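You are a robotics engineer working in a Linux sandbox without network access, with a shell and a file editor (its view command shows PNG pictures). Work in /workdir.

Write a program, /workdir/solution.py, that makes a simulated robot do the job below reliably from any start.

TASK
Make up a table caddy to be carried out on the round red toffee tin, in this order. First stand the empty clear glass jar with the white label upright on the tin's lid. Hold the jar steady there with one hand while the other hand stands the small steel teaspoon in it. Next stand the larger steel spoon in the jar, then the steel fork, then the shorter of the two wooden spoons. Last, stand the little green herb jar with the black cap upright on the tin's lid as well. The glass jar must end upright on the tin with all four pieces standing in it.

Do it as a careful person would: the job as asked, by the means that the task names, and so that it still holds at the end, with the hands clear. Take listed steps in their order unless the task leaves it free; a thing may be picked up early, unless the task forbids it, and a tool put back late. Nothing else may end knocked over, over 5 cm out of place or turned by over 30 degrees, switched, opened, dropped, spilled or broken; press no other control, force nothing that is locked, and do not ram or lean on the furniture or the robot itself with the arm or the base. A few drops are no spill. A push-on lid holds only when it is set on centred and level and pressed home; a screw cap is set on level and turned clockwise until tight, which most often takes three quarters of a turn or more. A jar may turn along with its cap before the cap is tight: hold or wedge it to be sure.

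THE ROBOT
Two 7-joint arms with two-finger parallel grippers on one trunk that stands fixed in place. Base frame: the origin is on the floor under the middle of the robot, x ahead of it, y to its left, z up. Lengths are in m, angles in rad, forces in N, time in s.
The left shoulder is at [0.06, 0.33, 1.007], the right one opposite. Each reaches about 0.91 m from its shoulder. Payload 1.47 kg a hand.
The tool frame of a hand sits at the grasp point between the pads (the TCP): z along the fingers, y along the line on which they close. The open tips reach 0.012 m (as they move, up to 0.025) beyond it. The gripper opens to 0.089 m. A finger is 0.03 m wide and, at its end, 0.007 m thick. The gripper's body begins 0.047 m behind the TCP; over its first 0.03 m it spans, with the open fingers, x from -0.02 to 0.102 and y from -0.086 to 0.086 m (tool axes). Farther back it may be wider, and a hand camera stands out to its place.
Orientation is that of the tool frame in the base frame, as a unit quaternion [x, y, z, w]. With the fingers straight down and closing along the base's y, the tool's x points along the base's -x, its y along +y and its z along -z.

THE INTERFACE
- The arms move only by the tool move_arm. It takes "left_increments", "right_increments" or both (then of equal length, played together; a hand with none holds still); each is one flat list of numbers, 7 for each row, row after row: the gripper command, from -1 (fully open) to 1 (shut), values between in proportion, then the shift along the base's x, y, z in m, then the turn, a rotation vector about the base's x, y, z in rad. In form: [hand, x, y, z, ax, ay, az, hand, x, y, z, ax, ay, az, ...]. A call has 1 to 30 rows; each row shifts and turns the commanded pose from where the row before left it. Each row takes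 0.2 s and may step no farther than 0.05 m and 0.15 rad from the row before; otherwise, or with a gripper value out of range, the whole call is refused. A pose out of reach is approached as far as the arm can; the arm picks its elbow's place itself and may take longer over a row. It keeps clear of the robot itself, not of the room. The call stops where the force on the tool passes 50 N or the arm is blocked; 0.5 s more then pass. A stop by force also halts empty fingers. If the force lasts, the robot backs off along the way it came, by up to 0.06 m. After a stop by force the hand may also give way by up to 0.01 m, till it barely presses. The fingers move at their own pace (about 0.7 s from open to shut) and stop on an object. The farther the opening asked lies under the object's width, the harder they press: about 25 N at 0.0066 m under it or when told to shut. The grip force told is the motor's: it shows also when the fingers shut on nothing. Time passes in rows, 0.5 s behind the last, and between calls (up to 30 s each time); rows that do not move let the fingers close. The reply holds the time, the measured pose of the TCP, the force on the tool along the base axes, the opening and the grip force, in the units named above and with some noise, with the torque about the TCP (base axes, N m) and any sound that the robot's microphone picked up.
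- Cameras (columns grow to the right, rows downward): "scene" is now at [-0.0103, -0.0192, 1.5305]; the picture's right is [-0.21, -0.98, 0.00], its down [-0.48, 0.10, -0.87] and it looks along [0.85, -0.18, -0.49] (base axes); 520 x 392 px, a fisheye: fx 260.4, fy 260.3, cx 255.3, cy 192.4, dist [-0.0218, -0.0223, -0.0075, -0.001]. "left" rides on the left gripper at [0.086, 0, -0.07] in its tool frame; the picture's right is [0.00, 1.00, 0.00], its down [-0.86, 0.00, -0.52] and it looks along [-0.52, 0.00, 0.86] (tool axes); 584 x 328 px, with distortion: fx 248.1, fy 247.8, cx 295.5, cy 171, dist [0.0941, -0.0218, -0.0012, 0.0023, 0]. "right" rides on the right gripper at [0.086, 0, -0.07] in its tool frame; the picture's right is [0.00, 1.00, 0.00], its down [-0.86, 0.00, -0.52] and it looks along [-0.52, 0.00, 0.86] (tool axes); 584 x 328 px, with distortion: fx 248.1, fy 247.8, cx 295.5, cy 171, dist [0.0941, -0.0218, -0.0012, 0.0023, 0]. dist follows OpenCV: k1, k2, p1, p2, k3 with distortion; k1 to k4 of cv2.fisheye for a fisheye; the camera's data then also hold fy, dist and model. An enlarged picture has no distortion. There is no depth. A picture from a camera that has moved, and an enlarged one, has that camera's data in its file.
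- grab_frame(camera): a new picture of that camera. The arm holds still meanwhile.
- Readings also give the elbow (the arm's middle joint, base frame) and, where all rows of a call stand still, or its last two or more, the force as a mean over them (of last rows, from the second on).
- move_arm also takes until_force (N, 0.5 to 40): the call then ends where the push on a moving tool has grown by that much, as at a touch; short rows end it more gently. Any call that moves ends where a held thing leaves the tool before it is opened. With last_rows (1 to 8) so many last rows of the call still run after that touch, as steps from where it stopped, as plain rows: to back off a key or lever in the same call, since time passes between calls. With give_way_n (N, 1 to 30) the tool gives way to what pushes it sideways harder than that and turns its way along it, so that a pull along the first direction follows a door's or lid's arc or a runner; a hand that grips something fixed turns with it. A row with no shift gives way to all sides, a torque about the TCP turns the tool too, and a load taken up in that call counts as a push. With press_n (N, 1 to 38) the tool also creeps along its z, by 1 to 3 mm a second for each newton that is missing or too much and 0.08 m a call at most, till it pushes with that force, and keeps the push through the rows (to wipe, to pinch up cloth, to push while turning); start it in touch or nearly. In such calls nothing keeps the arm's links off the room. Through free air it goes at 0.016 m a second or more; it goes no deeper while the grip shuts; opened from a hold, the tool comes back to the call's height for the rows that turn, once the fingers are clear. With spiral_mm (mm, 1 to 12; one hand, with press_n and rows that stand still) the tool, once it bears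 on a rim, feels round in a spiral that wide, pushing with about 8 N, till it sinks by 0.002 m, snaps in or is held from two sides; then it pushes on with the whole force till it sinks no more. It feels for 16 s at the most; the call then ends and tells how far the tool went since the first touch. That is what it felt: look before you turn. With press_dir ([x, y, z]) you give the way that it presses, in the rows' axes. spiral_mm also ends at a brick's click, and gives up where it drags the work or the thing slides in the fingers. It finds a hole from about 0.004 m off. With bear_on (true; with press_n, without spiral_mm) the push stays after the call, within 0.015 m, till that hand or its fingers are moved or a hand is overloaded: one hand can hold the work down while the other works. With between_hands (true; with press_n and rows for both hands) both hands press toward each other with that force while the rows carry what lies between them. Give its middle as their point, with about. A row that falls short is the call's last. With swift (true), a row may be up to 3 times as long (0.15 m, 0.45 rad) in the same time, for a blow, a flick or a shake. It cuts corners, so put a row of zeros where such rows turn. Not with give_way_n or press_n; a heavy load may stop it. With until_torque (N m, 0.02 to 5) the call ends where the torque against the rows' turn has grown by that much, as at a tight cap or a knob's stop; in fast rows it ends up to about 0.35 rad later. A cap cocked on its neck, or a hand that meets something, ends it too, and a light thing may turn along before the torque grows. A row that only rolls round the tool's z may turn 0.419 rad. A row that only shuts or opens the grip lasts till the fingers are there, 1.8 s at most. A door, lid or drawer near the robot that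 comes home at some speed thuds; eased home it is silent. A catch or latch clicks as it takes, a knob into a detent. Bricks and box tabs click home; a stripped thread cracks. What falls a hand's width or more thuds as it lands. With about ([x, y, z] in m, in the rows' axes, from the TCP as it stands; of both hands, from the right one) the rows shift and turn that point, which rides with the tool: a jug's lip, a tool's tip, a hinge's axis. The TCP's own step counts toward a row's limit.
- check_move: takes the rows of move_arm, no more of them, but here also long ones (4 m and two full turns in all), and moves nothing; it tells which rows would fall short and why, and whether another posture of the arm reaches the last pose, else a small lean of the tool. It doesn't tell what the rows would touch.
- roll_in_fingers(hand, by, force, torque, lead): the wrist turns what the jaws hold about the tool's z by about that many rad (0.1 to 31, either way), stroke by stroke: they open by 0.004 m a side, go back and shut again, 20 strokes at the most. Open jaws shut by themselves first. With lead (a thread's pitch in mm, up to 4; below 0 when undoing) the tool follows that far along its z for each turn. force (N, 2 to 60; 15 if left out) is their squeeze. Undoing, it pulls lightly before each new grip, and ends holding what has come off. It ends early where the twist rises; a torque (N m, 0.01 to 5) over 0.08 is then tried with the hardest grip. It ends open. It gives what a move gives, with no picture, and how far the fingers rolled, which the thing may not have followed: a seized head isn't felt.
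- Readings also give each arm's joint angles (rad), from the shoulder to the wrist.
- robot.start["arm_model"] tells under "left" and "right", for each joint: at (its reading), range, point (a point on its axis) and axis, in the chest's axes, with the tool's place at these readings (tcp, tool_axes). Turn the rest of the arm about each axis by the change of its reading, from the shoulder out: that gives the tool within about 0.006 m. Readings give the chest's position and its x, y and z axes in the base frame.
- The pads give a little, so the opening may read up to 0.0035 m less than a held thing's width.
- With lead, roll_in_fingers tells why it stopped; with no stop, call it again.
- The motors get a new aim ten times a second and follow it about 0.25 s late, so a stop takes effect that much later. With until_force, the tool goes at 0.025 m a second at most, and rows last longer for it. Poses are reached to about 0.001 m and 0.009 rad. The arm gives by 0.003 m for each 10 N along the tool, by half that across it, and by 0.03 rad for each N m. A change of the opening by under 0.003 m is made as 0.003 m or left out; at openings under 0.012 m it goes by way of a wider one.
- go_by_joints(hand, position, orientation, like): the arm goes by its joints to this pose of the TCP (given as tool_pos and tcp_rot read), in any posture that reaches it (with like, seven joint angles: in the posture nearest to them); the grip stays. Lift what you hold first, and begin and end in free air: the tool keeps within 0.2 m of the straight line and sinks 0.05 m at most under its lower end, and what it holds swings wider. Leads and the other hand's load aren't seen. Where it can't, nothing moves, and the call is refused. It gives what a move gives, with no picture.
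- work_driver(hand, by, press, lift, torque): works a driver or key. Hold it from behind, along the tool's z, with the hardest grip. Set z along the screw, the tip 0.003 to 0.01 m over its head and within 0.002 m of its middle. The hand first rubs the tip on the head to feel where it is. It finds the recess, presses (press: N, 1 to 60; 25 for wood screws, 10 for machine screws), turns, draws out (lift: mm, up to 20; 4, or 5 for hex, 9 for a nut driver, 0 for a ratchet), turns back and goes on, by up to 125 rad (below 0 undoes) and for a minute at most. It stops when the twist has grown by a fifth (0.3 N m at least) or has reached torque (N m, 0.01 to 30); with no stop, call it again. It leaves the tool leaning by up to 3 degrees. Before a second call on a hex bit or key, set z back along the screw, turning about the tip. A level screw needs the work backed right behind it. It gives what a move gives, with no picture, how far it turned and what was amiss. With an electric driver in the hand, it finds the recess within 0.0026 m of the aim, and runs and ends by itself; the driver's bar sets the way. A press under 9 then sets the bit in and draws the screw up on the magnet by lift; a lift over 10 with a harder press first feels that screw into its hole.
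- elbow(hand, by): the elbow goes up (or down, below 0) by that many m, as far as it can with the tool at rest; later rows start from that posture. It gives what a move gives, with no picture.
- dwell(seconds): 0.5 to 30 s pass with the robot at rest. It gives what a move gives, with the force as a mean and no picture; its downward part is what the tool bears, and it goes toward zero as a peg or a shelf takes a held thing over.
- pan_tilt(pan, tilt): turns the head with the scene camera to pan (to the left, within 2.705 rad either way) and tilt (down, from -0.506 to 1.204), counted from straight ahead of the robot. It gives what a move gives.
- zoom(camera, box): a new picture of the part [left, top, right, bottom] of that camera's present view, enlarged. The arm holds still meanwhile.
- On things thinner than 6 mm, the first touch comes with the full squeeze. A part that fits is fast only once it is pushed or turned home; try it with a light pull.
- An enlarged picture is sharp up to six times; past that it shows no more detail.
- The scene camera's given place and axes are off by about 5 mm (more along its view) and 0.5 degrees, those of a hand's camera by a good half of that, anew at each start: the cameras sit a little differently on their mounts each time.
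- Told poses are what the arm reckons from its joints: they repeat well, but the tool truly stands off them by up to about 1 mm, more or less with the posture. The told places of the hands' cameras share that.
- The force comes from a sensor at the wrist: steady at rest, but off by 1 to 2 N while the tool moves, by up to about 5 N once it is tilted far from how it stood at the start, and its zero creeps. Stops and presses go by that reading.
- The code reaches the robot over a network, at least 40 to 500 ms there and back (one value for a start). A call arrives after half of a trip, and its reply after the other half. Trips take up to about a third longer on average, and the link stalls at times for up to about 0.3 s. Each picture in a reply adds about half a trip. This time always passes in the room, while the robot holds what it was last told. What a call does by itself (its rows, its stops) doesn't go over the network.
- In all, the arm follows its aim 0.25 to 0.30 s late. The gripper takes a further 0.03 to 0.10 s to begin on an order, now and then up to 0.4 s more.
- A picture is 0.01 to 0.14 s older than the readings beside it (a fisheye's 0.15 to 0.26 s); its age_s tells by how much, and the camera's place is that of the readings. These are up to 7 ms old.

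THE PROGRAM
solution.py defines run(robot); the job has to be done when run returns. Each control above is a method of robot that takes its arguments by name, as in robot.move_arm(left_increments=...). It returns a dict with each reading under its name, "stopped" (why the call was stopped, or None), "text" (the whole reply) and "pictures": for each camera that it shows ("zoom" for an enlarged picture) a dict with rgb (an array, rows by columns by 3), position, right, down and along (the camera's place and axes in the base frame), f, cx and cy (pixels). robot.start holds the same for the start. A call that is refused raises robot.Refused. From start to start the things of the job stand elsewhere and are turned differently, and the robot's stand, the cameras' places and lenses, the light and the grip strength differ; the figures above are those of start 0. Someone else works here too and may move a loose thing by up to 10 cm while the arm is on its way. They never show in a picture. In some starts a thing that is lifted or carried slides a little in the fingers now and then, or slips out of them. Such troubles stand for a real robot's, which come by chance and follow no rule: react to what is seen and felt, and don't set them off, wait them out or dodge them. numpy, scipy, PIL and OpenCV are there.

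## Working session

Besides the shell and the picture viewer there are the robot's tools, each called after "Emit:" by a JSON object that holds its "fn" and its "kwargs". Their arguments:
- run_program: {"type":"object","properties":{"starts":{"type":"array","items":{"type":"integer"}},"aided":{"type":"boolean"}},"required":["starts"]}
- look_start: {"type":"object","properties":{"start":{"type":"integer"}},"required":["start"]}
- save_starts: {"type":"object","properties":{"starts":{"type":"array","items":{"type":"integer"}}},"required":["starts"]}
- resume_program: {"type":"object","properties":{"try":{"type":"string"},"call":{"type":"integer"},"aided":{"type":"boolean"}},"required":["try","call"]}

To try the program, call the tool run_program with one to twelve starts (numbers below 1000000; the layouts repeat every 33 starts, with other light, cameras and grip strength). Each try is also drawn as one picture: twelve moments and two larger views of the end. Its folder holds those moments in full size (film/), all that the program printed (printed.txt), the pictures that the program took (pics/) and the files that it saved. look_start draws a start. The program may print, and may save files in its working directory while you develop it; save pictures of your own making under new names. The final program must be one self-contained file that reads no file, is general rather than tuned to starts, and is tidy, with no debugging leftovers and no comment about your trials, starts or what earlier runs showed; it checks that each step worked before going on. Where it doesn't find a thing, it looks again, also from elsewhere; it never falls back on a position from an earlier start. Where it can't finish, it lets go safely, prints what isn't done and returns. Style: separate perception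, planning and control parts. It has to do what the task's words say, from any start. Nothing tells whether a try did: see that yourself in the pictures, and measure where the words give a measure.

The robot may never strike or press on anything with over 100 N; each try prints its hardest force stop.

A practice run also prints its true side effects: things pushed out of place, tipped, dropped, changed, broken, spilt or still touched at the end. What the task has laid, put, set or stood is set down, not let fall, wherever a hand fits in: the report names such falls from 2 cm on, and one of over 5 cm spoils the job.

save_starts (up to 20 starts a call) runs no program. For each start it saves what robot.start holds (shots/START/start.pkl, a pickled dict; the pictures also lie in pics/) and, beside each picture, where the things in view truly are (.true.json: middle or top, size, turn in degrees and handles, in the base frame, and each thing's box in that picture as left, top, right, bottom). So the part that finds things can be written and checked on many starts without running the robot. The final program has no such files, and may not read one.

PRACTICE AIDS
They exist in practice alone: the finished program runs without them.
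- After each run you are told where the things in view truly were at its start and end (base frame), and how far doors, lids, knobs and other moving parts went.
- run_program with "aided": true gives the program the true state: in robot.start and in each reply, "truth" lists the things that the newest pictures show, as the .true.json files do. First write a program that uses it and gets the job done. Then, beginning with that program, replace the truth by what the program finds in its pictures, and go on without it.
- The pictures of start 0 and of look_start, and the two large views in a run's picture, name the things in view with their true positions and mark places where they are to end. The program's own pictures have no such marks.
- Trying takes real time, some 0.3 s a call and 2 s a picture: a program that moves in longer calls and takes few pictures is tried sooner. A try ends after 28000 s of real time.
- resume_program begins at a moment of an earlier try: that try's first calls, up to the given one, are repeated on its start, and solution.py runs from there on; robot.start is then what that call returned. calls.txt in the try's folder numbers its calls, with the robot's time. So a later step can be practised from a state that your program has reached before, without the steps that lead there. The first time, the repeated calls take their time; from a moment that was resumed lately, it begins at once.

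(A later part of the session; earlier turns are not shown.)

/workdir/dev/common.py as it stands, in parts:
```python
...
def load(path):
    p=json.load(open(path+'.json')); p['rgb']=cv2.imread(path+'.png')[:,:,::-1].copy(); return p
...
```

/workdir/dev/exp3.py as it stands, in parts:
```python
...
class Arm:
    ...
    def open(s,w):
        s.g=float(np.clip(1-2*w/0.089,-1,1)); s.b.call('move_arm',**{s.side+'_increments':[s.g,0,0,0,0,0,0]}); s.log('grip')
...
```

```bash
cd /workdir; cat src/c_plan.py
```

```text
# ======================================================================================
# Planning
# ======================================================================================

FULL_OPENING = 0.089
PINCH_OPENING = 0.030
ROW_STEP, ROW_TURN = 0.035, 0.125
LOOK_DOWN = 0.545         # the lean at which a hand's camera looks straight down
CAMERA = np.array([0.086, 0.0, -0.07])
STAND_LEAN = deg(76)      # a pinched piece then hangs 14 degrees off the vertical
PALM = -0.046             # the hand's body begins here, along the tool's z
TRAVEL = WORKTOP + 0.205  # at this height the hand passes over all that stands on the worktop
SAFE_GAP = 0.012          # more room than this round the hand counts for nothing


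def finger_reach(opening):
    """How far the finger tips stand beyond the TCP."""
    return float(np.interp(opening, [0.0, 0.035, 0.06, FULL_OPENING], [0.025, 0.025, 0.0215, 0.012]))


@lru_cache(maxsize=None)
def hand_points(opening):
    """Points on the outside of the hand and wrist, in the tool frame."""
    half, tip = opening / 2, finger_reach(opening)
    joint = np.array([half + 0.018, tip - 0.041])
    knuckle = np.array([np.interp(opening, [0.0, 0.023, FULL_OPENING], [0.056, 0.066, 0.088]),
                        np.interp(opening, [0.0, 0.023, FULL_OPENING], [-0.040, -0.045, -0.068])])
    points = []
    for side in (-1, 1):
        for x in (-0.015, 0.0, 0.015):
            points += [(x, side * (half + out), tip - back)
                       for out, back in ((0.0, 0.0), (0.007, 0.0), (0.012, 0.014), (0.012, 0.028), (0.018, 0.041))]
        for x, share in product((-0.007, 0.007), (0.25, 0.5, 0.75, 1.0)):
            y, z = joint + share * (knuckle - joint)
            points.append((x, side * y, z))
        for z, depth in ((-0.047, 0.020), (-0.07, 0.025), (-0.095, 0.030), (-0.13, 0.037)):
            points += [(side * depth, y, z) for y in np.linspace(-0.052, 0.052, 5)]
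        points += [(x, side * 0.015, z) for x, z in ((0.068, -0.064), (0.094, -0.048), (0.108, -0.072), (0.083, -0.090),
                                                     (0.06, -0.12), (-0.052, -0.09), (-0.052, -0.13))]
    for z, angle in product((-0.16, -0.2, -0.25, -0.29), np.arange(8) * np.pi / 4):
        points.append((0.046 * np.cos(angle), 0.046 * np.sin(angle), z))
    return np.array(points)


def post(spot, radius, height):
    """An obstacle: an upright cylinder as (x, y, radius, bottom, top)."""
    return spot[0], spot[1], radius, spot[2], spot[2] + height


def posts_of(thing):
    if isinstance(thing, Piece):
        along = np.linspace(0.004, thing.kind.length - 0.004, 24)
        return [post(at_height(point, thing.spot[2]), max(half, 0.005), height + 0.004)
                for point, half, height in zip(thing.spine(along), *thing.kind.profile(along))]
    shape = thing.shape
    if thing.fallen:
        return [post(at_height(point, thing.spot[2]), shape.radius, 2 * shape.radius)
                for point in thing.on_axis(shape.height * np.array([0.2, 0.5, 0.8]))]
    return [post(thing.spot, shape.reach, shape.height)]


def room_round(points, posts):
    """The least distance from the points to the obstacles and the cupboards overhead."""
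    points = np.reshape(points, (-1, 3))
    room = np.maximum(CUPBOARD_FRONT - points[:, 0], CUPBOARD_BOTTOM - points[:, 2]).min()
    if len(posts):
        x, y, radius, bottom, top = np.array(posts).T
        out = np.hypot(points[:, :1] - x, points[:, 1:2] - y) - radius
        over = np.maximum(points[:, 2:] - top, bottom - points[:, 2:])
        distance = np.hypot(np.maximum(out, 0), np.maximum(over, 0)) + np.minimum(np.maximum(out, over), 0)
        room = min(room, distance.min())
    return float(room)


def steps_along(route, step=ROW_STEP, turn=ROW_TURN):
    """The poses, one for each row, that lead from the route's first pose through the others."""
    poses = []
    for a, b in zip(route, route[1:]):
        rows = max(np.linalg.norm(b.point - a.point) / step, np.hypot(b.azimuth - a.azimuth, b.lean - a.lean) / turn)
        count = int(np.ceil(rows))
        poses += [Pose(a.point + t * (b.point - a.point), a.azimuth + t * (b.azimuth - a.azimuth),
                       a.lean + t * (b.lean - a.lean)) for t in np.arange(1, count + 1) / max(count, 1)]
    return poses or route[-1:]


def route_room(route, opening, posts, load=()):
    """The least room that the hand and its load (points of the tool frame) have along a route."""
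    local = np.vstack([hand_points(opening), np.reshape(load, (-1, 3))])
    return room_round([pose.to_base(local) for pose in [route[0]] + steps_along(route, 0.02)], posts)


class Chain:
    """The arm's joints. The robot follows rows by the least joint motion, and so does this."""

    def __init__(self, start, side):
        model = start["arm_model"][side]
        origin, frame = np.array(start["chest position"]), np.array(start["chest axes"]).T
        self.zero, self.limits = np.array(model["at"]), np.array(model["range"])
        self.pivots = np.array(model["point"]) @ frame.T + origin
        self.axes = np.array(model["axis"]) @ frame.T
        self.axes /= np.linalg.norm(self.axes, axis=1, keepdims=True)
        self.tcp = frame @ model["tcp"] + origin
        self.tool = Rotation.from_matrix(frame @ np.array(model["tool_axes"]).T).as_matrix()

    def forward(self, joints):
        """The TCP, the tool's axes and the Jacobian."""
        turned, shift, pivots, axes = np.eye(3), np.zeros(3), [], []
        turns = Rotation.from_rotvec(self.axes * (joints - self.zero)[:, None]).as_matrix()
        for pivot, axis, turn in zip(self.pivots, self.axes, turns):
            pivots.append(turned @ pivot + shift)
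            axes.append(turned @ axis)
            shift = shift + turned @ (pivot - turn @ pivot)
            turned = turned @ turn
        tcp, axes = turned @ self.tcp + shift, np.array(axes)
        return tcp, turned @ self.tool, np.vstack([np.cross(axes, tcp - np.array(pivots)).T, axes.T])

    def solve(self, joints, pose, rounds=12):
        """The nearest joint angles that reach the pose, or None."""
        joints, wanted = np.array(joints, float), pose.axes
        for _ in range(rounds):
            tcp, axes, jacobian = self.forward(joints)
            error = np.r_[pose.point - tcp, turn_between(axes, wanted)]
            if np.linalg.norm(error) < 5e-4:
                return joints
            for _ in range(2):
                change = jacobian.T @ np.linalg.solve(jacobian @ jacobian.T + 1e-5 * np.eye(6), error)
                at_stop = np.where(change > 0, joints >= self.limits[:, 1], joints <= self.limits[:, 0])
                if not at_stop.any():
                    break
                jacobian = jacobian * ~at_stop
            joints = np.clip(joints + change * min(1.0, 0.4 / np.abs(change).max()), *self.limits.T)
        return None

    def follow(self, joints, route):
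        """The joint angles at the route's end, or None if it leads out of reach or spins a joint."""
        for pose in steps_along(route):
            before, joints = joints, self.solve(joints, pose)
            if joints is None or (np.abs(joints - before) > [1.0, 1.0, 1.0, 0.45, 0.45, 0.45, 0.45]).any():
                return None
        return joints


@dataclass(frozen=True, eq=False)
class Plan:
    """The way to a grip (high over it, hovering, the grip itself) and the way on with the load."""
    reach: list
    carry: list
    merit: float = 0.0
    pinch: "Pinch" = None


def first_followable(arm, plans):
    """The best of the plans that the arm can follow from where it is."""
    for plan in sorted(plans, key=lambda plan: -plan.merit):
        if arm.chain.follow(arm.joints, [arm.pose] + plan.reach + plan.carry) is not None:
            return plan
    return None


def windings(azimuth):
    azimuth = nearest_angle(azimuth, 0.0)
    return [a for a in (azimuth, azimuth - 2 * np.pi, azimuth + 2 * np.pi) if abs(a) < deg(197)]


def camera_over(point, height, azimuth=0.0):
    """The pose from which the hand's camera looks straight down on a point."""
    return Pose(np.zeros(3), azimuth, LOOK_DOWN).placing(CAMERA, point + height * UP)


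def glass_seat(tin):
    """The glass jar stands a little to the left and back, which leaves room for the herb jar."""
    return at_height(tin.spot + 0.028 * heading(deg(65)), LID)


def herb_seat(tin, glass, sign):
    """Across the lid from the glass jar, on the side of the arm that brings it if there is room."""
    seats = [at_height(tin.spot + 0.057 * heading(angle), LID) for angle in deg(np.arange(0, 360, 5))]
    return max(seats, key=lambda seat: min(apart(seat, glass.spot), 0.08)
               + 0.02 * (seat - tin.spot) @ heading(sign * deg(115)))


def roomiest_way(start, end, opening, posts, load):
    """A way between two poses, straight or round one corner, and the room that it has."""
    line = end.point - start.point
    aside = np.cross(UP, line) / max(np.linalg.norm(line), 1e-6)
    best = [start, end], min(route_room([start, end], opening, posts, load), SAFE_GAP)
    for swerve, share in product((-0.04, 0.04, -0.08, 0.08), (0.3, 0.6)):
        if best[1] < SAFE_GAP:
            way = [start, replace(start, point=start.point + share * line + swerve * aside), end]
            room = min(route_room(way, opening, posts, load), SAFE_GAP)
            best = (way, room) if room > best[1] + 0.002 else best
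    return best


def jar_opening(shape):
    return min(2 * shape.radius + 0.028, FULL_OPENING)


def jar_grips(jar):
    """Grips across the jar's body, with the way down to each. An upright jar is taken from the
    side, as low as the palm allows. A fallen one is taken from above, the camera toward its top."""
    shape, grips = jar.shape, []
    if jar.fallen:
        for azimuth, lean, share in product(windings(jar.yaw), deg([-20, -10, 0, 10]), (0.45, 0.55, 0.65, 0.72)):
            depth = max(shape.radius, finger_reach(2 * shape.radius) + 0.008)
            grips.append(Pose(at_height(jar.on_axis(share * shape.height), jar.spot[2] + depth + 0.006), azimuth, lean))
    else:
        step = np.pi / 2 if shape.power > 2 else np.pi / 9
        azimuths = [a for a in nearest_angle(jar.yaw, 0.0, step) + step * np.arange(-6, 7) if abs(a) < deg(125)]
        for azimuth, lean in product(azimuths, deg([72, 62, 50, 36])):
            options = [Pose(jar.on_axis(height) - 0.007 * heading(azimuth), azimuth, lean)
                       for height in np.arange(0.47, 0.85, 0.03) * shape.height]
            grips += [grip for grip in options if grip.to_tool(jar.hull())[:, 2].min() > PALM][:1]
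    top = jar.hull()[:, 2].max()
    return [[grip.at(max(top + 0.03, LID + 0.03)), grip] for grip in grips]


def over_seat(grip, jar, seat, azimuth):
    """The pose in which the gripped jar hangs upright, a little over the seat."""
    bearing = Pose(np.zeros(3), azimuth, grip.lean + (np.pi / 2 if jar.fallen else 0.0))
    return bearing.placing(grip.to_tool(jar.foot), seat + 0.022 * UP)


def plan_jar(arm, jar, seat, bearings, posts):
    """Grip a jar and carry it to over its seat, where the hand is to have one of the bearings."""
    shape, opening, rated = jar.shape, jar_opening(jar.shape), []
    for reach in jar_grips(jar):
        grip = reach[-1]
        room = route_room(reach, opening, posts)
        # What stands at the back of the worktop is not known, so the hand should hardly reach past the jar there.
        overhang = grip.to_base(hand_points(opening))[:, 0].max() - max(jar.hull()[:, 0].max(), seat[0] + 0.12)
        security = 0.0 if jar.fallen else 0.25 * (jar.spot[2] + 0.47 * shape.height - grip.point[2])
        poise = -0.02 * max(grip.lean + deg(10), 0.0) if jar.fallen else 0.004 * grip.lean
        swing = min(abs(grip.azimuth - bearing) for bearing in bearings)
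        if room > -0.002:
            rated.append((min(room, SAFE_GAP) - 0.3 * max(overhang, 0.0) + security + poise - 0.003 * swing, reach))
    for _, (hover, grip) in sorted(rated, key=lambda entry: -entry[0]):
        plans, load = [], grip.to_tool(jar.hull())
        lifted = grip.moved((max(seat[2] - jar.spot[2], 0.0) + (0.045 if jar.fallen else 0.022)) * UP)
        for bearing in bearings:
            over = over_seat(grip, jar, seat, bearing)
            near = over.moved(-0.03 * heading(bearing))
            way, room = roomiest_way(lifted, near, 2 * shape.radius, posts, load)
            if room > 0.002:
                plans.append(Plan([hover.at(max(hover.point[2], TRAVEL)), hover, grip], [*way, over],
                                  room - 0.004 * abs(bearing - grip.azimuth)))
        plan = first_followable(arm, plans)
        if plan:
            return plan
    return None


def plan_steadying(arm, glass):
    """Come in level from the arm's own side and take the jar low, so that its mouth stays free."""
    plans = []
    azimuth = nearest_angle(glass.yaw, -arm.sign * deg(75), np.pi / 2)
    for lean in deg([85, 80]):
        grip = Pose(glass.spot + 0.047 * UP - 0.006 * heading(azimuth), azimuth, lean)
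        back = grip.moved(-0.07 * heading(azimuth))
        plans.append(Plan([back.moved(0.08 * UP - 0.06 * heading(azimuth)), back, grip], [], lean))
    return first_followable(arm, plans)


@dataclass(frozen=True)
class Pinch:
    """How the finger tips meet a lying piece: where along it, how far the hand leans (which lifts
    its camera over a neighbour) and how far it is turned off the piece's line."""
    along: float
    lean: float = 0.0
    turn: float = 0.0

    def pose(self, piece, near=None):
        """The hand's pose with the finger tips on the surface, wound like the azimuth given."""
        azimuth = piece.yaw + np.pi + self.turn
        bearing = Pose(np.zeros(3), azimuth if near is None else nearest_angle(azimuth, near), self.lean)
        tip = np.array([0.0, 0.0, finger_reach(0.0)])
        return bearing.placing(tip, at_height(piece.spine(self.along), piece.spot[2] + 0.015 * abs(np.sin(self.lean))))

    def reach(self, piece, near=None):
        grip = self.pose(piece, near)
        return [grip.at(max(grip.point[2] + 0.085, LID + 0.035)), grip]

    def held_spine(self, piece):
        """The piece's middle line in the tool frame, foot first."""
        return self.pose(piece).to_tool(piece.spine(np.linspace(0.0, piece.kind.length, 9)))


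def hanging(spine, azimuth, foot):
    """The pose in which a piece (its spine given in the tool frame) hangs with its foot there."""
    upward = spine[-1] - spine[0]
    lean = np.clip(STAND_LEAN + np.arctan2(upward[2] - 0.01, upward[0]), deg(-15), deg(81))
    return Pose(np.zeros(3), azimuth, lean).placing(spine[0], foot)


def showing_poses(glass, azimuth, spine):
    """Two poses, beside the jar and over it, that show the piece to the head from two sides."""
    over, side = glass.spot + (GLASS.height + 0.042) * UP, np.sign(azimuth)
    return [hanging(spine, azimuth + side * deg(42), over - 0.11 * heading(side * deg(80))), hanging(spine, azimuth, over)]


def entry_poses(glass, azimuth, spine, aside=0.0):
    """The way down into the jar. The foot goes down on the hand's side, so that the piece comes
    to lean away from the hand, clear of the next one."""
    axis = glass.spot + aside * heading(azimuth + np.pi / 2)
    return [hanging(spine, azimuth, axis - back * heading(azimuth) + height * UP)
            for back, height in ((0.004, GLASS.height + 0.022), (0.013, 0.06), (0.019, 0.0), (0.019, -0.025))]


def plan_piece(arm, piece, glass, posts, least_room):
    """Pinch the handle from above, the camera on the side away from the foot, and turn the hand
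    nearly level, so that the piece hangs foot down beside the jar."""
    pinches = []
    for (rank, along), lean in product(enumerate(piece.kind.grips), (0.0, 0.15)):
        pinch = Pinch(along, lean)
        room = route_room(pinch.reach(piece), PINCH_OPENING, posts)
        if room >= least_room:
            pinches.append((min(room, SAFE_GAP) - 0.003 * rank - 0.02 * abs(lean), pinch))
    for _, pinch in sorted(pinches, key=lambda entry: -entry[0]):
        plans, spine = [], pinch.held_spine(piece)
        for azimuth, swing, early in product(windings(pinch.pose(piece).azimuth), deg([62, 72]), (0.0, 0.6, 1.0)):
            hover, grip = pinch.reach(piece, azimuth)
            high, (beside, over) = grip.at(TRAVEL), showing_poses(glass, -arm.sign * swing, spine)
            turned = Pose(at_height(high.point + min(early, 0.7) * (beside.point - high.point), high.point[2] + 0.02 * early),
                          azimuth + early * (beside.azimuth - azimuth), high.lean)
            carry = [high, turned, beside, over]
            room = min(route_room(carry[:-1], 0.01, posts, spine), route_room([arm.pose, high], PINCH_OPENING, posts))
            merit = min(room, SAFE_GAP) - 0.01 * swing - 0.003 * early - 0.0005 * abs(azimuth - beside.azimuth)
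            plans.append(Plan([high, hover, grip], carry, merit, pinch))
        plan = first_followable(arm, plans)
        if plan:
            return plan
    return None


def plan_slide(arm, piece, posts, is_free):
    """Where there is no room for a pinch: press a finger tip on the piece and slide it into the open."""
    kind = piece.kind
    spine = piece.spine(np.linspace(0.0, kind.length, 8))
    hands = [Pinch(kind.grips[0], lean).pose(piece).to_base(hand_points(PINCH_OPENING)) for lean in (0.0, 0.15)]
    shifts = []
    for distance, direction in product(np.arange(0.02, 0.17, 0.015), np.arange(24) * np.pi / 12):
        shift = distance * heading(piece.yaw + direction)
        swept = np.concatenate([spine + share * shift for share in np.linspace(0.0, 1.0, 9)[1:]])
        room = max(room_round(hand + shift, posts) for hand in hands)
        if room > 0.008 and is_free(swept) and room_round(swept, posts) > min(0.012, room_round(spine, posts) - 0.001):
            shifts.append((min(room, 0.025) - 0.12 * distance - 0.004 * abs(np.sin(direction)), shift))
    plans = []
    for merit, shift in sorted(shifts, key=lambda entry: -entry[0])[:4]:
        for share, turn in product((0.45, 0.55, 0.35), np.arange(8) * np.pi / 4):
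            touch = Pinch(share * kind.length, turn=turn)
            for azimuth in windings(touch.pose(piece).azimuth):
                hover, press = touch.reach(piece, azimuth)
                press = press.moved(0.008 * UP)
                reach, carry = [hover.at(TRAVEL), hover, press], [press.moved(shift), hover.moved(shift)]
                room = route_room(reach + carry, 0.0, posts)
                if room > 0.002:
                    plans.append(Plan(reach, carry, merit + min(room, SAFE_GAP) - 0.02 * abs(share - 0.45)
                                      - 0.001 * abs(azimuth) - 0.003 * abs(np.sin(2 * turn)), touch))
    return first_followable(arm, plans)


def plan_return(arm):
    """The way from free air to the rest pose: outward first, and round the wrist's dead centre."""
    pose, rest = arm.pose, arm.rest
    out = replace(pose, point=rest.point + [0.07, -arm.sign * 0.08, 0.03])
    halfway = replace(pose, point=(pose.point + out.point) / 2)
    ways = [[halfway, rest], [halfway, replace(out, lean=rest.lean), rest]]
    return next((way for way in ways if arm.chain.follow(arm.joints, [pose, *way]) is not None), [out])
```

```bash
cd /workdir; cat src/d_control.py src/e_job.py
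```

```text
# ======================================================================================
# Control
# ======================================================================================

EMPTY_GAP = 0.0015        # fingers that read less than this hold nothing


class Outcome(Enum):
    DONE = "arrived"
    TOUCHED = "met something"
    LOST = "lost its load"
    FAILED = "was stopped or fell short"


class Setback(Exception):
    """A step went wrong in a way that a fresh look and another go may mend."""


class Link:
    """The robot's controls, and its newest readings."""

    def __init__(self, robot):
        self.robot, self.readings = robot, dict(robot.start)

    def call(self, control, **arguments):
        try:
            reply = getattr(self.robot, control)(**arguments)
        except self.robot.Refused as refusal:
            raise Setback(f"{control} was refused: {refusal}") from refusal
        self.readings.update(reply)
        return reply


class Arm:
    REST_JOINTS = np.array([0.0, -0.8, 0.0, 2.2, 0.0, 1.4, 0.0])

    def __init__(self, link, side):
        self.link, self.side = link, side
        self.sign = 1 if side == "left" else -1
        self.chain = Chain(link.readings, side)
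        self.rest = Pose(np.array([0.33, self.sign * 0.42, WORKTOP + 0.24]), 0.0, 0.3)
        self.rest_joints = self.chain.solve(self.REST_JOINTS, self.rest, rounds=40)
        self.opening = FULL_OPENING
        self.trail = []           # the poses passed since it took its load; empty without a load
        self.way_out = None       # the shift that gets it out of a tight place
        self.pose, self.axes = self.rest, self.rest.axes
        self.take_measured_pose()
        self.find_winding()

    def reading(self, name):
        return np.array(self.link.readings[f"{self.side}_{name}"], float)

    @property
    def joints(self):
        return self.reading("joint angles")

    @property
    def gap(self):
        return float(self.reading("finger_gap"))

    @property
    def measured_axes(self):
        return Rotation.from_quat(self.reading("tcp_rot")).as_matrix()

    def take_measured_pose(self):
        self.axes = self.measured_axes
        across, fingers = self.axes[:, 1], self.axes[:, 2]
        azimuth = nearest_angle(np.arctan2(across[0], -across[1]), self.pose.azimuth)
        self.pose = Pose(self.reading("tool_pos"), azimuth, np.arctan2(fingers @ heading(azimuth), -fingers[2]))

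    def find_winding(self):
        """Count the azimuth so that turning back to zero unwinds the wrist."""
        def strain(pose):
            joints = self.chain.follow(self.joints, [pose, self.rest])
            return np.inf if joints is None else np.abs(joints - self.rest_joints).max()

        turned = [replace(self.pose, azimuth=self.pose.azimuth + turns * 2 * np.pi) for turns in (0, -1, 1)]
        self.pose = min(turned, key=strain)

    def send(self, rows, **options):
        grip = float(np.clip(1 - 2 * self.opening / FULL_OPENING, -1, 1))
        numbers = [float(number) for row in rows for number in (grip, *row)]
        return self.link.call("move_arm", **{f"{self.side}_increments": numbers}, **options)["stopped"]

    def set_opening(self, opening):
        if opening != self.opening:
            self.opening, self.trail = opening, []
            self.send([np.zeros(6)])

    def move(self, *route, step=ROW_STEP, **options):
        """Go through the poses; the options are those of move_arm."""
        poses = steps_along([self.pose, *route], step)
        if np.linalg.norm(turn_between(self.axes, self.pose.axes)) > 0.02:
            poses.insert(0, self.pose)
        for first in range(0, len(poses), 30):
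            outcome = self.run_rows(poses[first:first + 30], options)
            if outcome is not Outcome.DONE:
                return outcome
        return Outcome.DONE

    def run_rows(self, poses, options):
        passed, rows, axes = [self.pose], [], self.axes
        for pose in poses:
            turn = turn_between(axes, pose.axes)
            turn *= min(1.0, 0.148 / max(np.linalg.norm(turn), 1e-9))
            rows.append(np.r_[pose.point - passed[-1].point, turn])
            axes = Rotation.from_rotvec(turn).as_matrix() @ axes
            passed.append(pose)
        stopped = self.send(rows, **options) or ""
        point = self.reading("tool_pos")
        self.pose, self.axes, outcome = poses[-1], axes, Outcome.DONE
        if stopped:
            self.pose = min(passed[:1] + steps_along(passed, 0.0003, 0.005), key=self.miss)
            self.axes = self.pose.axes
            outcome = Outcome.TOUCHED if "as much as was asked" in stopped else Outcome.FAILED
        elif np.linalg.norm(point - self.pose.point) > 0.006 or self.miss(self.pose) > 0.012:
            outcome = Outcome.FAILED
        if outcome is Outcome.FAILED or "press_n" in options:
            self.take_measured_pose()
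        if self.trail and ("left the tool" in stopped or self.gap < EMPTY_GAP):
            self.trail, outcome = [], Outcome.LOST
        elif self.trail:
            self.trail += [*passed[1:int(np.argmin([self.miss(pose) for pose in passed]))], self.pose]
        return outcome

    def miss(self, pose):
        """How far the hand is from a pose; a turn counts as at a hand's breadth from the TCP."""
        return float(np.linalg.norm(pose.point - self.reading("tool_pos"))
                     + 0.1 * np.linalg.norm(self.measured_axes - pose.axes))

    def go(self, *route, **options):
        """A move that has to arrive."""
        outcome = self.move(*route, **options)
        if outcome is not Outcome.DONE:
            raise Setback(f"the {self.side} hand {outcome.value}")

    def creep(self, *route):
        """A slow move among things that has to arrive without a touch."""
        self.go(*route, step=0.02, until_force=5.0)

    def feel(self, *route, force=3.0):
        """A slow move that ends at the first touch; tells whether there was one."""
        outcome = self.move(*route, step=0.02, until_force=force)
        if outcome in (Outcome.LOST, Outcome.FAILED):
            raise Setback(f"the {self.side} hand {outcome.value}")
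        return outcome is Outcome.TOUCHED

    def take(self, least, most, what):
        """Shut the fingers on a thing of a known width."""
        opening = self.opening
        self.set_opening(0.0)
        if not least <= self.gap <= most:
            self.set_opening(opening)
            raise Setback(f"the fingers did not close on the {what}")
        self.trail = [self.pose]

    def let_go(self):
        self.set_opening(min(self.gap + 0.018, FULL_OPENING))

    def put_back(self):
        """Take the load back the way it came and set it down by touch."""
        start, way = self.trail[0], self.trail[:0:-1]
        if any(pose.point[2] > start.point[2] + 0.003 for pose in way):
            self.way_out = None
            self.move(*(pose.at(max(pose.point[2], start.point[2] + 0.022)) for pose in way), step=0.02)
        if self.trail and len(way):
            self.move(self.pose.at(min(self.pose.point[2], start.point[2]) - 0.01), step=0.02, until_force=5.0)
        self.let_go()

    def park(self):
        """Put down any load, rise clear of the things and take up the rest posture."""
        if self.trail:
            self.put_back()
        if self.way_out is not None:
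            self.move(self.pose.moved(self.way_out), step=0.012)
            self.way_out = None
        if self.miss(self.rest) > 0.012:
            if self.pose.point[2] < TRAVEL - 0.005:
                self.move(self.pose.at(TRAVEL), step=0.02)
            self.move(*plan_return(self))
        if self.miss(self.rest) > 0.012 or np.abs(self.joints - self.rest_joints).max() > 0.45:
            self.link.call("go_by_joints", hand=self.side, position=self.rest.point.tolist(),
                           orientation=Rotation.from_matrix(self.rest.axes).as_quat().tolist(),
                           like=self.rest_joints.tolist())
            self.pose = self.rest
            self.take_measured_pose()


# ======================================================================================
# The job
# ======================================================================================

STEPS = (GLASS, *KINDS, HERB)
SETBACKS_A_STEP = 8


class Caddy:
    """Each round looks at the worktop afresh and takes the first step that is not done."""

    def __init__(self, robot):
        self.link = Link(robot)
        self.left, self.right = Arm(self.link, "left"), Arm(self.link, "right")
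        self.sight = Sight(self.link)
        self.things = {}          # where each thing was last seen, by its shape or kind
        self.done = []
        self.setbacks = dict.fromkeys(STEPS, 0)

    # ---------------------------------------------------------------- looking

    def posts(self, without=None):
        """All known things but one, as obstacles."""
        posts = [entry for what, thing in self.things.items() if what is not without for entry in posts_of(thing)]
        if SPOON in self.done:
            posts.append(post(self.things[GLASS].on_axis(GLASS.height), 0.045, 0.055))
        return posts

    def arm_for(self, thing):
        """The arm on the thing's side of the tin, and the other one."""
        on_left = thing.spot[1] > self.things[TIN].spot[1] + 0.04
        return (self.left, self.right) if on_left else (self.right, self.left)

    def survey(self):
        known = self.things
        self.things = self.sight.survey([what for what in STEPS if what not in self.done or what in (GLASS, HERB)])
        for what in (TIN, GLASS):
            if what in known and what in self.things and agree(known[what], self.things[what], 0.008):
                self.things[what] = known[what]

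    def look_closely(self, arm, what):
        """Bring the thing's place up to date with the hand's camera; tells how far it was off."""
        before = self.things[what]
        seen = self.sight.close_look(arm, before)
        if seen is None:
            raise Setback(f"the {what.name} is not where it was seen")
        self.things[what] = seen
        return seen.spot - before.spot

    def look_down_on(self, arm, what, height=0.2):
        thing = self.things[what]
        arm.set_opening(FULL_OPENING)
        arm.go(camera_over(thing.spot, max(thing.hull()[:, 2].max() + height, 1.27) - thing.spot[2],
                           nearest_angle(0.0, arm.pose.azimuth)))
        self.look_closely(arm, what)

    # ---------------------------------------------------------------- the jars

    def lift_jar(self, arm, shape, seat, bearings):
        """Grip the jar and bring it to over its seat."""
        self.look_down_on(arm, shape)
        jar = self.things[shape]
        plan = plan_jar(arm, jar, seat, bearings, self.posts(shape))
        if plan is None:
            raise Setback(f"there is no way to the {shape.name}")
        high, hover, grip = plan.reach
        arm.set_opening(jar_opening(shape))
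        arm.go(high, hover, step=0.02)
        shift = self.look_closely(arm, shape)
        arm.creep(hover.moved(shift), grip.moved(shift))
        arm.take(2 * shape.radius - 0.005, 2 * shape.radius + 0.004, shape.name)
        arm.go(arm.pose.moved(0.015 * UP), plan.carry[0].moved(shift), *plan.carry[1:-2], step=0.022)
        arm.way_out = -0.07 * heading(plan.carry[-1].azimuth) if shape is HERB else None
        arm.go(*plan.carry[-2:], step=0.022)

    def set_down_jar(self, arm, shape):
        tin = self.sight.check(self.things[TIN])
        if tin is None:
            raise Setback("the tin is not where it was seen")
        if not arm.feel(arm.pose.moved(-0.034 * UP), force=4.0):
            raise Setback(f"the {shape.name} did not meet the lid")
        arm.let_go()

    def stand_glass(self):
        arm, _ = self.arm_for(self.things[GLASS])
        self.look_down_on(arm, TIN, 0.28)
        seat = glass_seat(self.things[TIN])
        self.lift_jar(arm, GLASS, seat, -arm.sign * deg([0, 12, 24, 85, 100]))
        self.set_down_jar(arm, GLASS)
        self.things[GLASS] = Vessel(GLASS, seat, arm.pose.azimuth)
        arm.go(arm.pose.at(LID + GLASS.height + 0.05), step=0.015)
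        self.look_down_on(arm, GLASS)
        if apart(self.things[GLASS].spot, seat) > 0.012:
            raise Setback("the glass jar does not stand at its seat")

    def stand_herb(self):
        arm, _ = self.arm_for(self.things[HERB])
        glass = self.things[GLASS]
        seat = herb_seat(self.things[TIN], glass, arm.sign)
        self.lift_jar(arm, HERB, seat, azimuth_of(glass.spot - seat) + deg([0, 15, -15]))
        self.set_down_jar(arm, HERB)

    # ---------------------------------------------------------------- the cutlery

    def steady_glass(self, arm):
        plan = plan_steadying(arm, self.things[GLASS])
        if plan is None:
            raise Setback("there is no way to steady the glass jar")
        high, back, grip = plan.reach
        arm.set_opening(FULL_OPENING)
        arm.go(high, back)
        shift = self.look_closely(arm, GLASS)
        arm.way_out = -0.09 * heading(grip.azimuth)
        arm.creep(back.moved(shift), grip.moved(shift))
        arm.take(2 * GLASS.radius - 0.005, 2 * GLASS.radius + 0.004, GLASS.name)

    def hover_over(self, arm, kind, plan):
        """Go to over the piece, look at it once more, and give the hover and grip poses for it."""
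        arm.set_opening(PINCH_OPENING)
        arm.go(plan.reach[0])
        arm.creep(plan.reach[1])
        self.look_closely(arm, kind)
        return plan.pinch.reach(self.things[kind], arm.pose.azimuth)

    def slide_into_the_open(self, arm, kind):
        plan = plan_slide(arm, self.things[kind], self.posts(kind), self.sight.is_free)
        if plan is None:
            raise Setback(f"there is no room at the {kind.name}")
        hover, press = self.hover_over(arm, kind, plan)
        arm.set_opening(0.0)
        if not arm.feel(hover, press.moved(-0.004 * UP)) or arm.pose.point[2] > press.point[2] + 0.022:
            raise Setback(f"the finger did not come down on the {kind.name}")
        shift = plan.carry[0].point - plan.reach[-1].point
        arm.move(arm.pose.moved(shift), step=0.008, press_n=4.0)
        arm.park()
        self.survey()

    def pick_up_piece(self, arm, kind, plan):
        hover, grip = self.hover_over(arm, kind, plan)
        if not arm.feel(hover, grip.moved(-0.006 * UP)) or arm.pose.point[2] > grip.point[2] + 0.005:
            raise Setback(f"the fingers did not get down beside the {kind.name}")
        arm.take(EMPTY_GAP, 0.016, kind.name)
        arm.go(arm.pose.moved(0.015 * UP), arm.pose.at(TRAVEL), step=0.02)
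        return plan.pinch.held_spine(self.things[kind])

    def measure_held_piece(self, arm, kind, spine, way):
        """Show the piece to the head from two sides, to learn how it now sits in the fingers."""
        glass, looks = self.things[GLASS], []
        for route in (way[:-1], way[-1:]):
            arm.go(*route)
            looks.append((self.sight.close_up(glass.on_axis(0.2) + [0.0, arm.sign * 0.04, 0.0], 0.17), arm.pose))
        return self.sight.held_spine(kind, spine, looks)

    def stand_piece(self, kind):
        arm, other = self.arm_for(self.things[kind])
        plan = plan_piece(arm, self.things[kind], self.things[GLASS], self.posts(kind), 0.005)
        if plan is None:
            self.slide_into_the_open(arm, kind)
            plan = plan_piece(arm, self.things[kind], self.things[GLASS], self.posts(kind), 0.001)
        if plan is None:
            raise Setback(f"there is no way to the {kind.name}")
        if kind is TEASPOON:
            self.steady_glass(other)
        spine = self.pick_up_piece(arm, kind, plan)
        spine = self.measure_held_piece(arm, kind, spine, plan.carry[1:])
        entry = entry_poses(self.things[GLASS], arm.pose.azimuth, spine)
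        arm.go(entry[0], step=0.015)
        arm.way_out = -0.05 * heading(arm.pose.azimuth) + 0.02 * UP
        arm.feel(*entry[1:])
        if arm.pose.to_base(spine[0])[2] > LID + 0.03:
            raise Setback(f"the {kind.name} did not go down to the jar's floor")
        arm.let_go()
        arm.park()

    # ---------------------------------------------------------------- the whole

    def take_step(self, step):
        missing = [what for what in (TIN, GLASS, step) if what not in self.things]
        if missing:
            raise Setback(f"the {missing[0].name} is not to be seen")
        if step is GLASS:
            self.stand_glass()
        elif step is HERB:
            self.stand_herb()
        else:
            self.stand_piece(step)

    def clear_hands(self):
        for arm in sorted((self.left, self.right), key=lambda arm: len(arm.trail) == 1):
            arm.park()

    def make(self):
        self.sight.turn_head()
        while True:
            self.clear_hands()
            self.survey()
            step = next((step for step in STEPS if step not in self.done), None)
            if step is None or self.setbacks[step] >= SETBACKS_A_STEP:
                return
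            try:
                self.take_step(step)
                self.done.append(step)
            except Setback as setback:
                print(f"{step.name}: {setback}")
                self.setbacks[step] += 1


def run(robot):
    Caddy(robot).make()
```

```bash
cd /workdir; cat dev/aid.py dev/build.sh dev/lg.py dev/util.py dev/common.py dev/logger.py dev/fake.py; ls runs; ls shots/0 shots/0/pics; python3 -c "
import json;print(json.dumps(json.load(open('shots/0/pics/000_scene.true.json')))[:3000])"
```

```text
class Sight:
    NAMES={TIN:'tin of toffees',GLASS:'glass jar',HERB:'spice jar',SALT:'salt canister',**{k:k.name for k in KINDS}}
    def __init__(s,link): s.link=link; s.T={}; s.note(link.readings); s.head=None
    def note(s,r):
        for t in r.get('truth',[]):
            if 'centre' in t: s.T[t['name']]=t
    def turn_head(s):
        s.link.call('pan_tilt',pan=0.0,tilt=0.8); s.head=View(s.link.call('grab_frame',camera='scene')['pictures']['scene'])
    def close_up(s,point,half):
        uv=s.head.project(point); h=half/np.linalg.norm(point-s.head.place)*s.head.focal[0]
        s.note(s.link.call('zoom',camera='scene',box=[int(v) for v in (*(uv-h),*(uv+h))]))
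    def hand_view(s,arm): s.note(s.link.call('grab_frame',camera=arm.side))
    def get(s,w):
        t=s.T.get(s.NAMES[w])
        if not t: return None
        spot=at_height(t['centre'],WORKTOP if t['foot_top_z'][0]<0.96 else LID); yaw=deg(t['yaw'])
        if isinstance(w,Kind): return Piece(w,spot,yaw+(np.pi/2 if w.wooden else 0))
        if t.get('tilt',0)>60:
            top=s.T.get('glass jar top')
            return Vessel(w,spot,azimuth_of(np.array(t['centre'])-top['centre']) if w is GLASS else yaw,True)
        return Vessel(w,spot,yaw)
    def survey(s,wanted):
        s.close_up(np.array([0.56,-0.15,WORKTOP+0.03]),0.27); s.close_up(np.array([0.5,0.25,WORKTOP]),0.27)
        return {w:s.get(w) for w in (TIN,SALT,*wanted) if s.get(w)}
    def close_look(s,arm,thing):
        s.hand_view(arm); t=s.get(thing.kind if isinstance(thing,Piece) else thing.shape)
        return t if np.linalg.norm(t.spot-thing.spot)<0.02 else None
    def check(s,tin):
        s.close_up(tin.spot+0.1*UP,0.17); t=s.get(TIN); return t if agree(t,tin,0.008) else None
    def held_spine(s,kind,spine,looks):
        t=s.T[kind.name]; print('held',kind.name,(1e3*(looks[-1][1].to_tool(np.array(t['centre']))-spine[4])).round(0),t.get('tilt'),t['foot_top_z'],'foot expected %.3f'%looks[-1][1].to_base(spine[0])[2]); return spine
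    def is_free(s,P):
        o=np.array(s.T['salt canister']['centre'] if 'salt canister' in s.T else s.T['salt lid']['centre'])[:2]-[0.678,-0.062]; x,y=(P[:,:2]-o).T
        return bool(np.all((x>0.37)&(y>-0.215)&(y<0.45)&(x<np.where(y<-0.12,0.76,0.57))))
#!/bin/bash
cd /workdir
see=$(ls src/b_*.py)
case $1 in
 aid) cat src/a_head.py $see dev/aid.py src/c_plan.py src/d_control.py src/e_job.py dev/logger.py > solution.py;;
 exp) cat src/a_head.py $see dev/aid.py src/c_plan.py src/d_control.py src/e_job.py $2 dev/logger.py > solution.py;;
 real) cat src/a_head.py $see src/c_plan.py src/d_control.py src/e_job.py $2 dev/logger.py > solution.py;;
 log) cat src/a_head.py $see src/c_plan.py src/d_control.py src/e_job.py dev/logger.py > solution.py;;
 final) cat src/a_head.py $see src/c_plan.py src/d_control.py src/e_job.py > solution.py;;
esac
python3 -m py_compile solution.py && cp solution.py dev/sol.py
import sys,json,glob,numpy as np
from scipy.spatial.transform import Rotation as R
def log(run): return [json.loads(l) for l in open(glob.glob(f'/workdir/runs/{run}*')[0]+'/log.jsonl')]
def pose(d,h):
    M=R.from_quat(d[h+'_tcp_rot']).as_matrix(); az=np.arctan2(M[0,1],-M[1,1]); l=np.arctan2(M[:2,2]@[np.cos(az),np.sin(az)],-M[2,2])
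    return '%s(%.3f %.3f %.3f|%4.0f %2.0f) g%.1f F%s'%(h[0].upper(),*d[h+'_tool_pos'],np.degrees(az),np.degrees(l),d[h+'_finger_gap']*1e3,np.round(d[h+'_force']).astype(int).tolist())
def shots(run):
    """calls with pictures: (log entry, picture path, last readings)"""
    d=glob.glob(f'/workdir/runs/{run}*')[0]; P=[f[:-4] for f in sorted(glob.glob(d+'/pics/*.png'),key=lambda f:int(f.split('/')[-1].split('_')[0])) if not f.split('/')[-1].startswith('000_')]
    out=[]; last={}; L=log(run)
    for e in L:
        if 'left_tool_pos' in e: last=e
        if e['n'] and e['pics']: out.append((e,last))
    P=P[len(P)-len(out):]
    return [(e,p,l) for (e,l),p in zip(out,P)]
def fn(e): return [s.split(':')[0] for s in e['stack']]
if __name__=='__main__':
    L=log(sys.argv[1]); a,b=int(sys.argv[2]),int(sys.argv[3]); names=sys.argv[4:]
    for d in L[a:b]:
        st=[s for s in d['stack'] if s.split(':')[0] not in('f','call','send','run_rows','move','attempt','make','run','<module>','_run')][:3]
        s='%d %s %s'%(d['n'],d['call'][:6],'<'.join(x.split(':')[0][:9] if i<len(st)-1 else x for i,x in enumerate(st[:2])))
        if 'left_tool_pos' in d and d['call']!='pan_tilt':
            hs=[h for h in('left','right') if h+'_increments' in d['args'] or d['args'].get('hand')==h]
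            s+=' t%.0f '%d['clock']+' '.join(pose(d,h) for h in hs)+(' STOP '+d['stopped'][:28] if d.get('stopped') else '')+(' '+str(d['heard'])[:30] if d['heard'] else '')
        for t in d.get('truth',[]):
            if t['name'] in names and 'centre' in t and d['pics']: s+=' [%s %s %.0f]'%(t['name'][:5],np.round(t['centre'],3).tolist(),t['yaw'])
        print(s)
from common import *
from lg import *
import sol
def rot_ortho(v,c,yaw,half,z,res):
    a=np.arange(half,-half,-res); A,B=np.meshgrid(a,a,indexing='ij')
    P=np.array([c[0],c[1],z])+A[...,None]*sol.heading(yaw)+B[...,None]*sol.heading(yaw+np.pi/2)
    uv=v.project(P).astype(np.float32); return cv2.remap(v.rgb,uv[...,0],uv[...,1],cv2.INTER_CUBIC)
def grid(im,res,step=0.01):
    im=im.copy(); n=im.shape[0]; k=step/res
    for i in np.arange(n/2%k,n,k):
        i=int(round(i)); L=14 if abs(i-n/2)<1 else 6; im[i:i+1,:L]=(255,0,0); im[:L,i:i+1]=(255,0,0);im[i:i+1,-L:]=(255,0,0); im[-L:,i:i+1]=(255,0,0)
    return im
def boost(im,m=130): return np.clip(im.astype(float)*m/np.median(im),0,255).astype(np.uint8)
def tr(e,name):
    for t in e.get('truth',[]):
        if t['name']==name and 'centre' in t: return t
import json,pickle,glob,numpy as np
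def truth(s):
    d={}
    for c in ('scene','right','left'):
        for t in json.load(open(f'/workdir/shots/{s}/pics/000_{c}.true.json'))['things']:
            if 'centre' in t: d[t['name']]=t
    return d
def start(s): return pickle.load(open(f'/workdir/shots/{s}/start.pkl','rb'))
import cv2
from base import View
def load(path):
    p=json.load(open(path+'.json')); p['rgb']=cv2.imread(path+'.png')[:,:,::-1].copy(); return p
def ortho(v,c,half,z,res,hy=None):
    hy=hy or half
    xs=np.arange(half,-half,-res); ys=np.arange(hy,-hy,-res)
    X,Y=np.meshgrid(xs+c[0],ys+c[1],indexing='ij')
    uv=v.project(np.stack([X,Y,np.full_like(X,z)],-1)).astype(np.float32)
    return cv2.remap(v.rgb,uv[...,0],uv[...,1],cv2.INTER_LINEAR)
def show(name,*ims,fx=1):
    h=max(i.shape[0] for i in ims)
    ims=[np.dstack([i]*3) if i.ndim==2 else i for i in ims]
    im=np.hstack([np.pad(i,((0,h-i.shape[0]),(0,2),(0,0))) for i in ims])
    if fx!=1: im=cv2.resize(im,None,fx=fx,fy=fx,interpolation=cv2.INTER_CUBIC if fx>1 else cv2.INTER_AREA)
    cv2.imwrite(name,im[:,:,::-1])
def sheet(name,ims,cols,fx=1):
    h=max(i.shape[0] for i in ims); w=max(i.shape[1] for i in ims)
    ims=[np.dstack([i]*3) if i.ndim==2 else i for i in ims]
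    ims=[np.pad(i,((0,h-i.shape[0]+2),(0,w-i.shape[1]+2),(0,0))) for i in ims]
    while len(ims)%cols: ims.append(np.zeros_like(ims[0]))
    im=np.vstack([np.hstack(ims[k:k+cols]) for k in range(0,len(ims),cols)])
    if fx!=1: im=cv2.resize(im,None,fx=fx,fy=fx,interpolation=cv2.INTER_CUBIC if fx>1 else cv2.INTER_AREA)
    cv2.imwrite(name,im[:,:,::-1])
def pics(run):
    d=glob.glob(f'/workdir/runs/{run}*')[0]
    return [f[:-4] for f in sorted(glob.glob(d+'/pics/*.png'))]


class _Logged:
    def __init__(s,robot):
        s._r=robot; s.start=robot.start; s.Refused=robot.Refused; s._f=open('log.jsonl','w'); s._n=0; s._put('start',{},robot.start)
    def _put(s,name,k,r):
        import json,sys,time
        f=sys._getframe(2); st=[]
        while f: st.append(f.f_code.co_name+':'+str(f.f_lineno)); f=f.f_back
        d={a:b for a,b in r.items() if a not in('pictures','text','arm_model')}
        d.update(n=s._n,call=name,args={a:(len(b)//7 if a.endswith('increments') else b) for a,b in k.items()},stack=st,pics=list(r.get('pictures',{})),heard=[l for l in r.get('text','').split('\n') if 'heard' in l],cpu=time.process_time())
        s._f.write(json.dumps(d,default=lambda o:o.tolist())+'\n'); s._f.flush(); s._n+=1
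    def __getattr__(s,name):
        def f(**k):
            r=getattr(s._r,name)(**k); s._put(name,k,r); return r
        return f
_run=run
def run(robot): _run(_Logged(robot))
"""kinematic stand-in for the robot: checks planning on all layouts offline"""
import sys,time
from common import *
import sol
from sol import *
class Fake:
    class Refused(Exception): pass
    def __init__(s,n):
        s.start=start(n); s.T=truth(n)
        salt=np.array(s.T['short wooden spoon']['centre'])-[0.39,0.2,0.916]; s.off=salt
        s.T['salt canister']={'name':'salt canister','centre':(np.array([0.678,-0.062,0.981])+salt).tolist(),'yaw':0,'foot_top_z':[0.91,1.05]}
        s.start['truth']=list(s.T.values())
def setup(n):
    F=Fake(n); c=Caddy(F); S=c.sight
    for a in (c.left,c.right): a.pose=a.rest; c.link.readings[a.side+'_joint angles']=a.rest_joints
    c.things={w:S.get(w) for w in (TIN,SALT,*STEPS)}; return F,c,S
def at(c,a,pose):
    q=a.chain.follow(a.rest_joints,[a.rest,pose]); a.pose=pose; c.link.readings[a.side+'_joint angles']=q
D=np.degrees
def plans(n):
    F,c,S=setup(n); T=c.things; out=[]; R=c.right
    o=F.off; pot=[post(np.array([0.85,-0.175,0.91])+o,0.058,0.18),post(np.array([0.745,-0.047,0.91])+o,0.04,0.128)]+[post(np.array([0.81,-0.146,0.91])+o+t*heading(deg(-114)),0.008,0.3) for t in np.linspace(-0.034,0.034,7)]
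    seat=glass_seat(T[TIN]); t0=time.time(); at(c,R,camera_over(T[GLASS].spot,0.36))
    p=plan_jar(R,T[GLASS],seat,deg([0,12,24,85,100]),c.posts(GLASS))
    if p: g=p.reach[-1]; out.append('gl %.0f>%.0f l%.0f h%.0f r%.0f pot%.0f v%d'%(D(g.azimuth),D(p.carry[-1].azimuth),D(g.lean),(g.point[2]-0.91)*1e3,1e3*route_room(p.reach,FULL_OPENING,c.posts(GLASS)),1e3*route_room(p.reach+p.carry,FULL_OPENING,pot),len(p.carry)))
    else: out.append('glass NONE')
    T[GLASS]=Vessel(GLASS,seat,p.carry[-1].azimuth if p else 0); at(c,R,R.rest)
    if not plan_steadying(c.left,T[GLASS]): out.append('NOHOLD')
    for k in KINDS:
        pc=T[k]; a=c.arm_for(pc)[0]; p=plan_piece(a,pc,T[GLASS],c.posts(k),0.005); txt=k.name[:2]
        if p is None:
            sl=plan_slide(a,pc,c.posts(k),S.is_free)
            if sl:
                sh=sl.carry[0].point-sl.reach[-1].point; pc=T[k]=shifted(pc,sh); txt+='>%.0f,%.0f'%(sh[0]*1e3,sh[1]*1e3); p=plan_piece(a,pc,T[GLASS],c.posts(k),0.001)
            else: txt+=' NOSLIDE'
        out.append(txt+(' NONE' if p is None else '%s%s m%.0f'%('',' L' if p.pinch.lean else '',p.merit*1e3+12)))
        del T[k]; c.done.append(k)
    at(c,R,camera_over(T[HERB].spot,0.36)); seat=herb_seat(T[TIN],T[GLASS],-1)
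    p=plan_jar(R,T[HERB],seat,azimuth_of(T[GLASS].spot-seat)+deg([0,15,-15]),c.posts(HERB))
    out.append('he '+('NONE' if p is None else '%.0f>%.0f l%.0f h%.0f m%.0f'%(D(p.reach[-1].azimuth),D(p.carry[-1].azimuth),D(p.carry[-1].lean),(p.reach[-1].point[2]-0.91)*1e3,p.merit*1e3)))
    print(n,'|'.join(out),'%.0fs'%(time.time()-t0))
if __name__=='__main__':
    for n in (map(int,sys.argv[1:]) if sys.argv[1:] else range(33)): plans(n)
003_start2
004_start2
005_start2
006_start11
006_start13
006_start19
006_start28
006_start30
006_start7
007_start11
007_start13
007_start19
007_start4
008_start11
009_start11
010_start11
010_start19
010_start3
shots/0:
pics
start.pkl

shots/0/pics:
000_left.json
000_left.png
000_left.true.json
000_right.json
000_right.png
000_right.true.json
000_scene.json
000_scene.png
000_scene.true.json
{"time_s": 0.0, "things": [{"name": "glass jar", "centre": [0.746, -0.23, 0.967], "size": [0.084, 0.084, 0.114], "yaw": 6.0, "tilt": 0, "foot_top_z": [0.91, 1.024], "box": [259, 202, 283, 239]}, {"name": "tin of toffees", "centre": [0.53, -0.08, 0.949], "size": [0.19, 0.19, 0.078], "yaw": -90.0, "tilt": 0, "foot_top_z": [0.91, 0.988], "box": [206, 241, 272, 304]}, {"name": "teaspoon", "centre": [0.58, -0.23, 0.917], "size": [0.14, 0.029, 0.014], "yaw": 0.0, "tilt": 0, "foot_top_z": [0.91, 0.924], "handles": [[0.561, -0.23, 0.917]], "box": [274, 246, 291, 277]}, {"name": "glass jar", "top": [0.746, -0.23, 0.914], "size": [0.058, 0.058], "yaw": 6.0}, {"name": "spoon", "centre": [0.505, 0.14, 0.919], "size": [0.189, 0.039, 0.018], "yaw": -90.0, "tilt": 0, "foot_top_z": [0.91, 0.928], "handles": [[0.505, 0.166, 0.918]], "box": [140, 280, 201, 301]}, {"name": "fork", "centre": [0.57, 0.15, 0.921], "size": [0.195, 0.025, 0.022], "yaw": -90.0, "tilt": 0, "foot_top_z":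 [0.91, 0.932], "handles": [[0.57, 0.177, 0.917]], "box": [139, 265, 198, 285]}, {"name": "short wooden spoon", "centre": [0.44, 0.15, 0.916], "size": [0.04, 0.013, 0.246], "yaw": 0.0, "tilt": 90, "foot_top_z": [0.91, 0.923], "box": [125, 293, 210, 321]}, {"name": "spice jar", "centre": [0.434, -0.219, 0.959], "size": [0.039, 0.039, 0.098], "yaw": 141.0, "tilt": 0, "foot_top_z": [0.91, 1.008], "box": [285, 270, 302, 300]}, {"name": "salt lid", "centre": [0.728, -0.112, 1.048], "size": [0.068, 0.067, 0.014], "yaw": -142.0, "tilt": 0, "foot_top_z": [1.041, 1.055], "box": [229, 201, 250, 216]}]}
```

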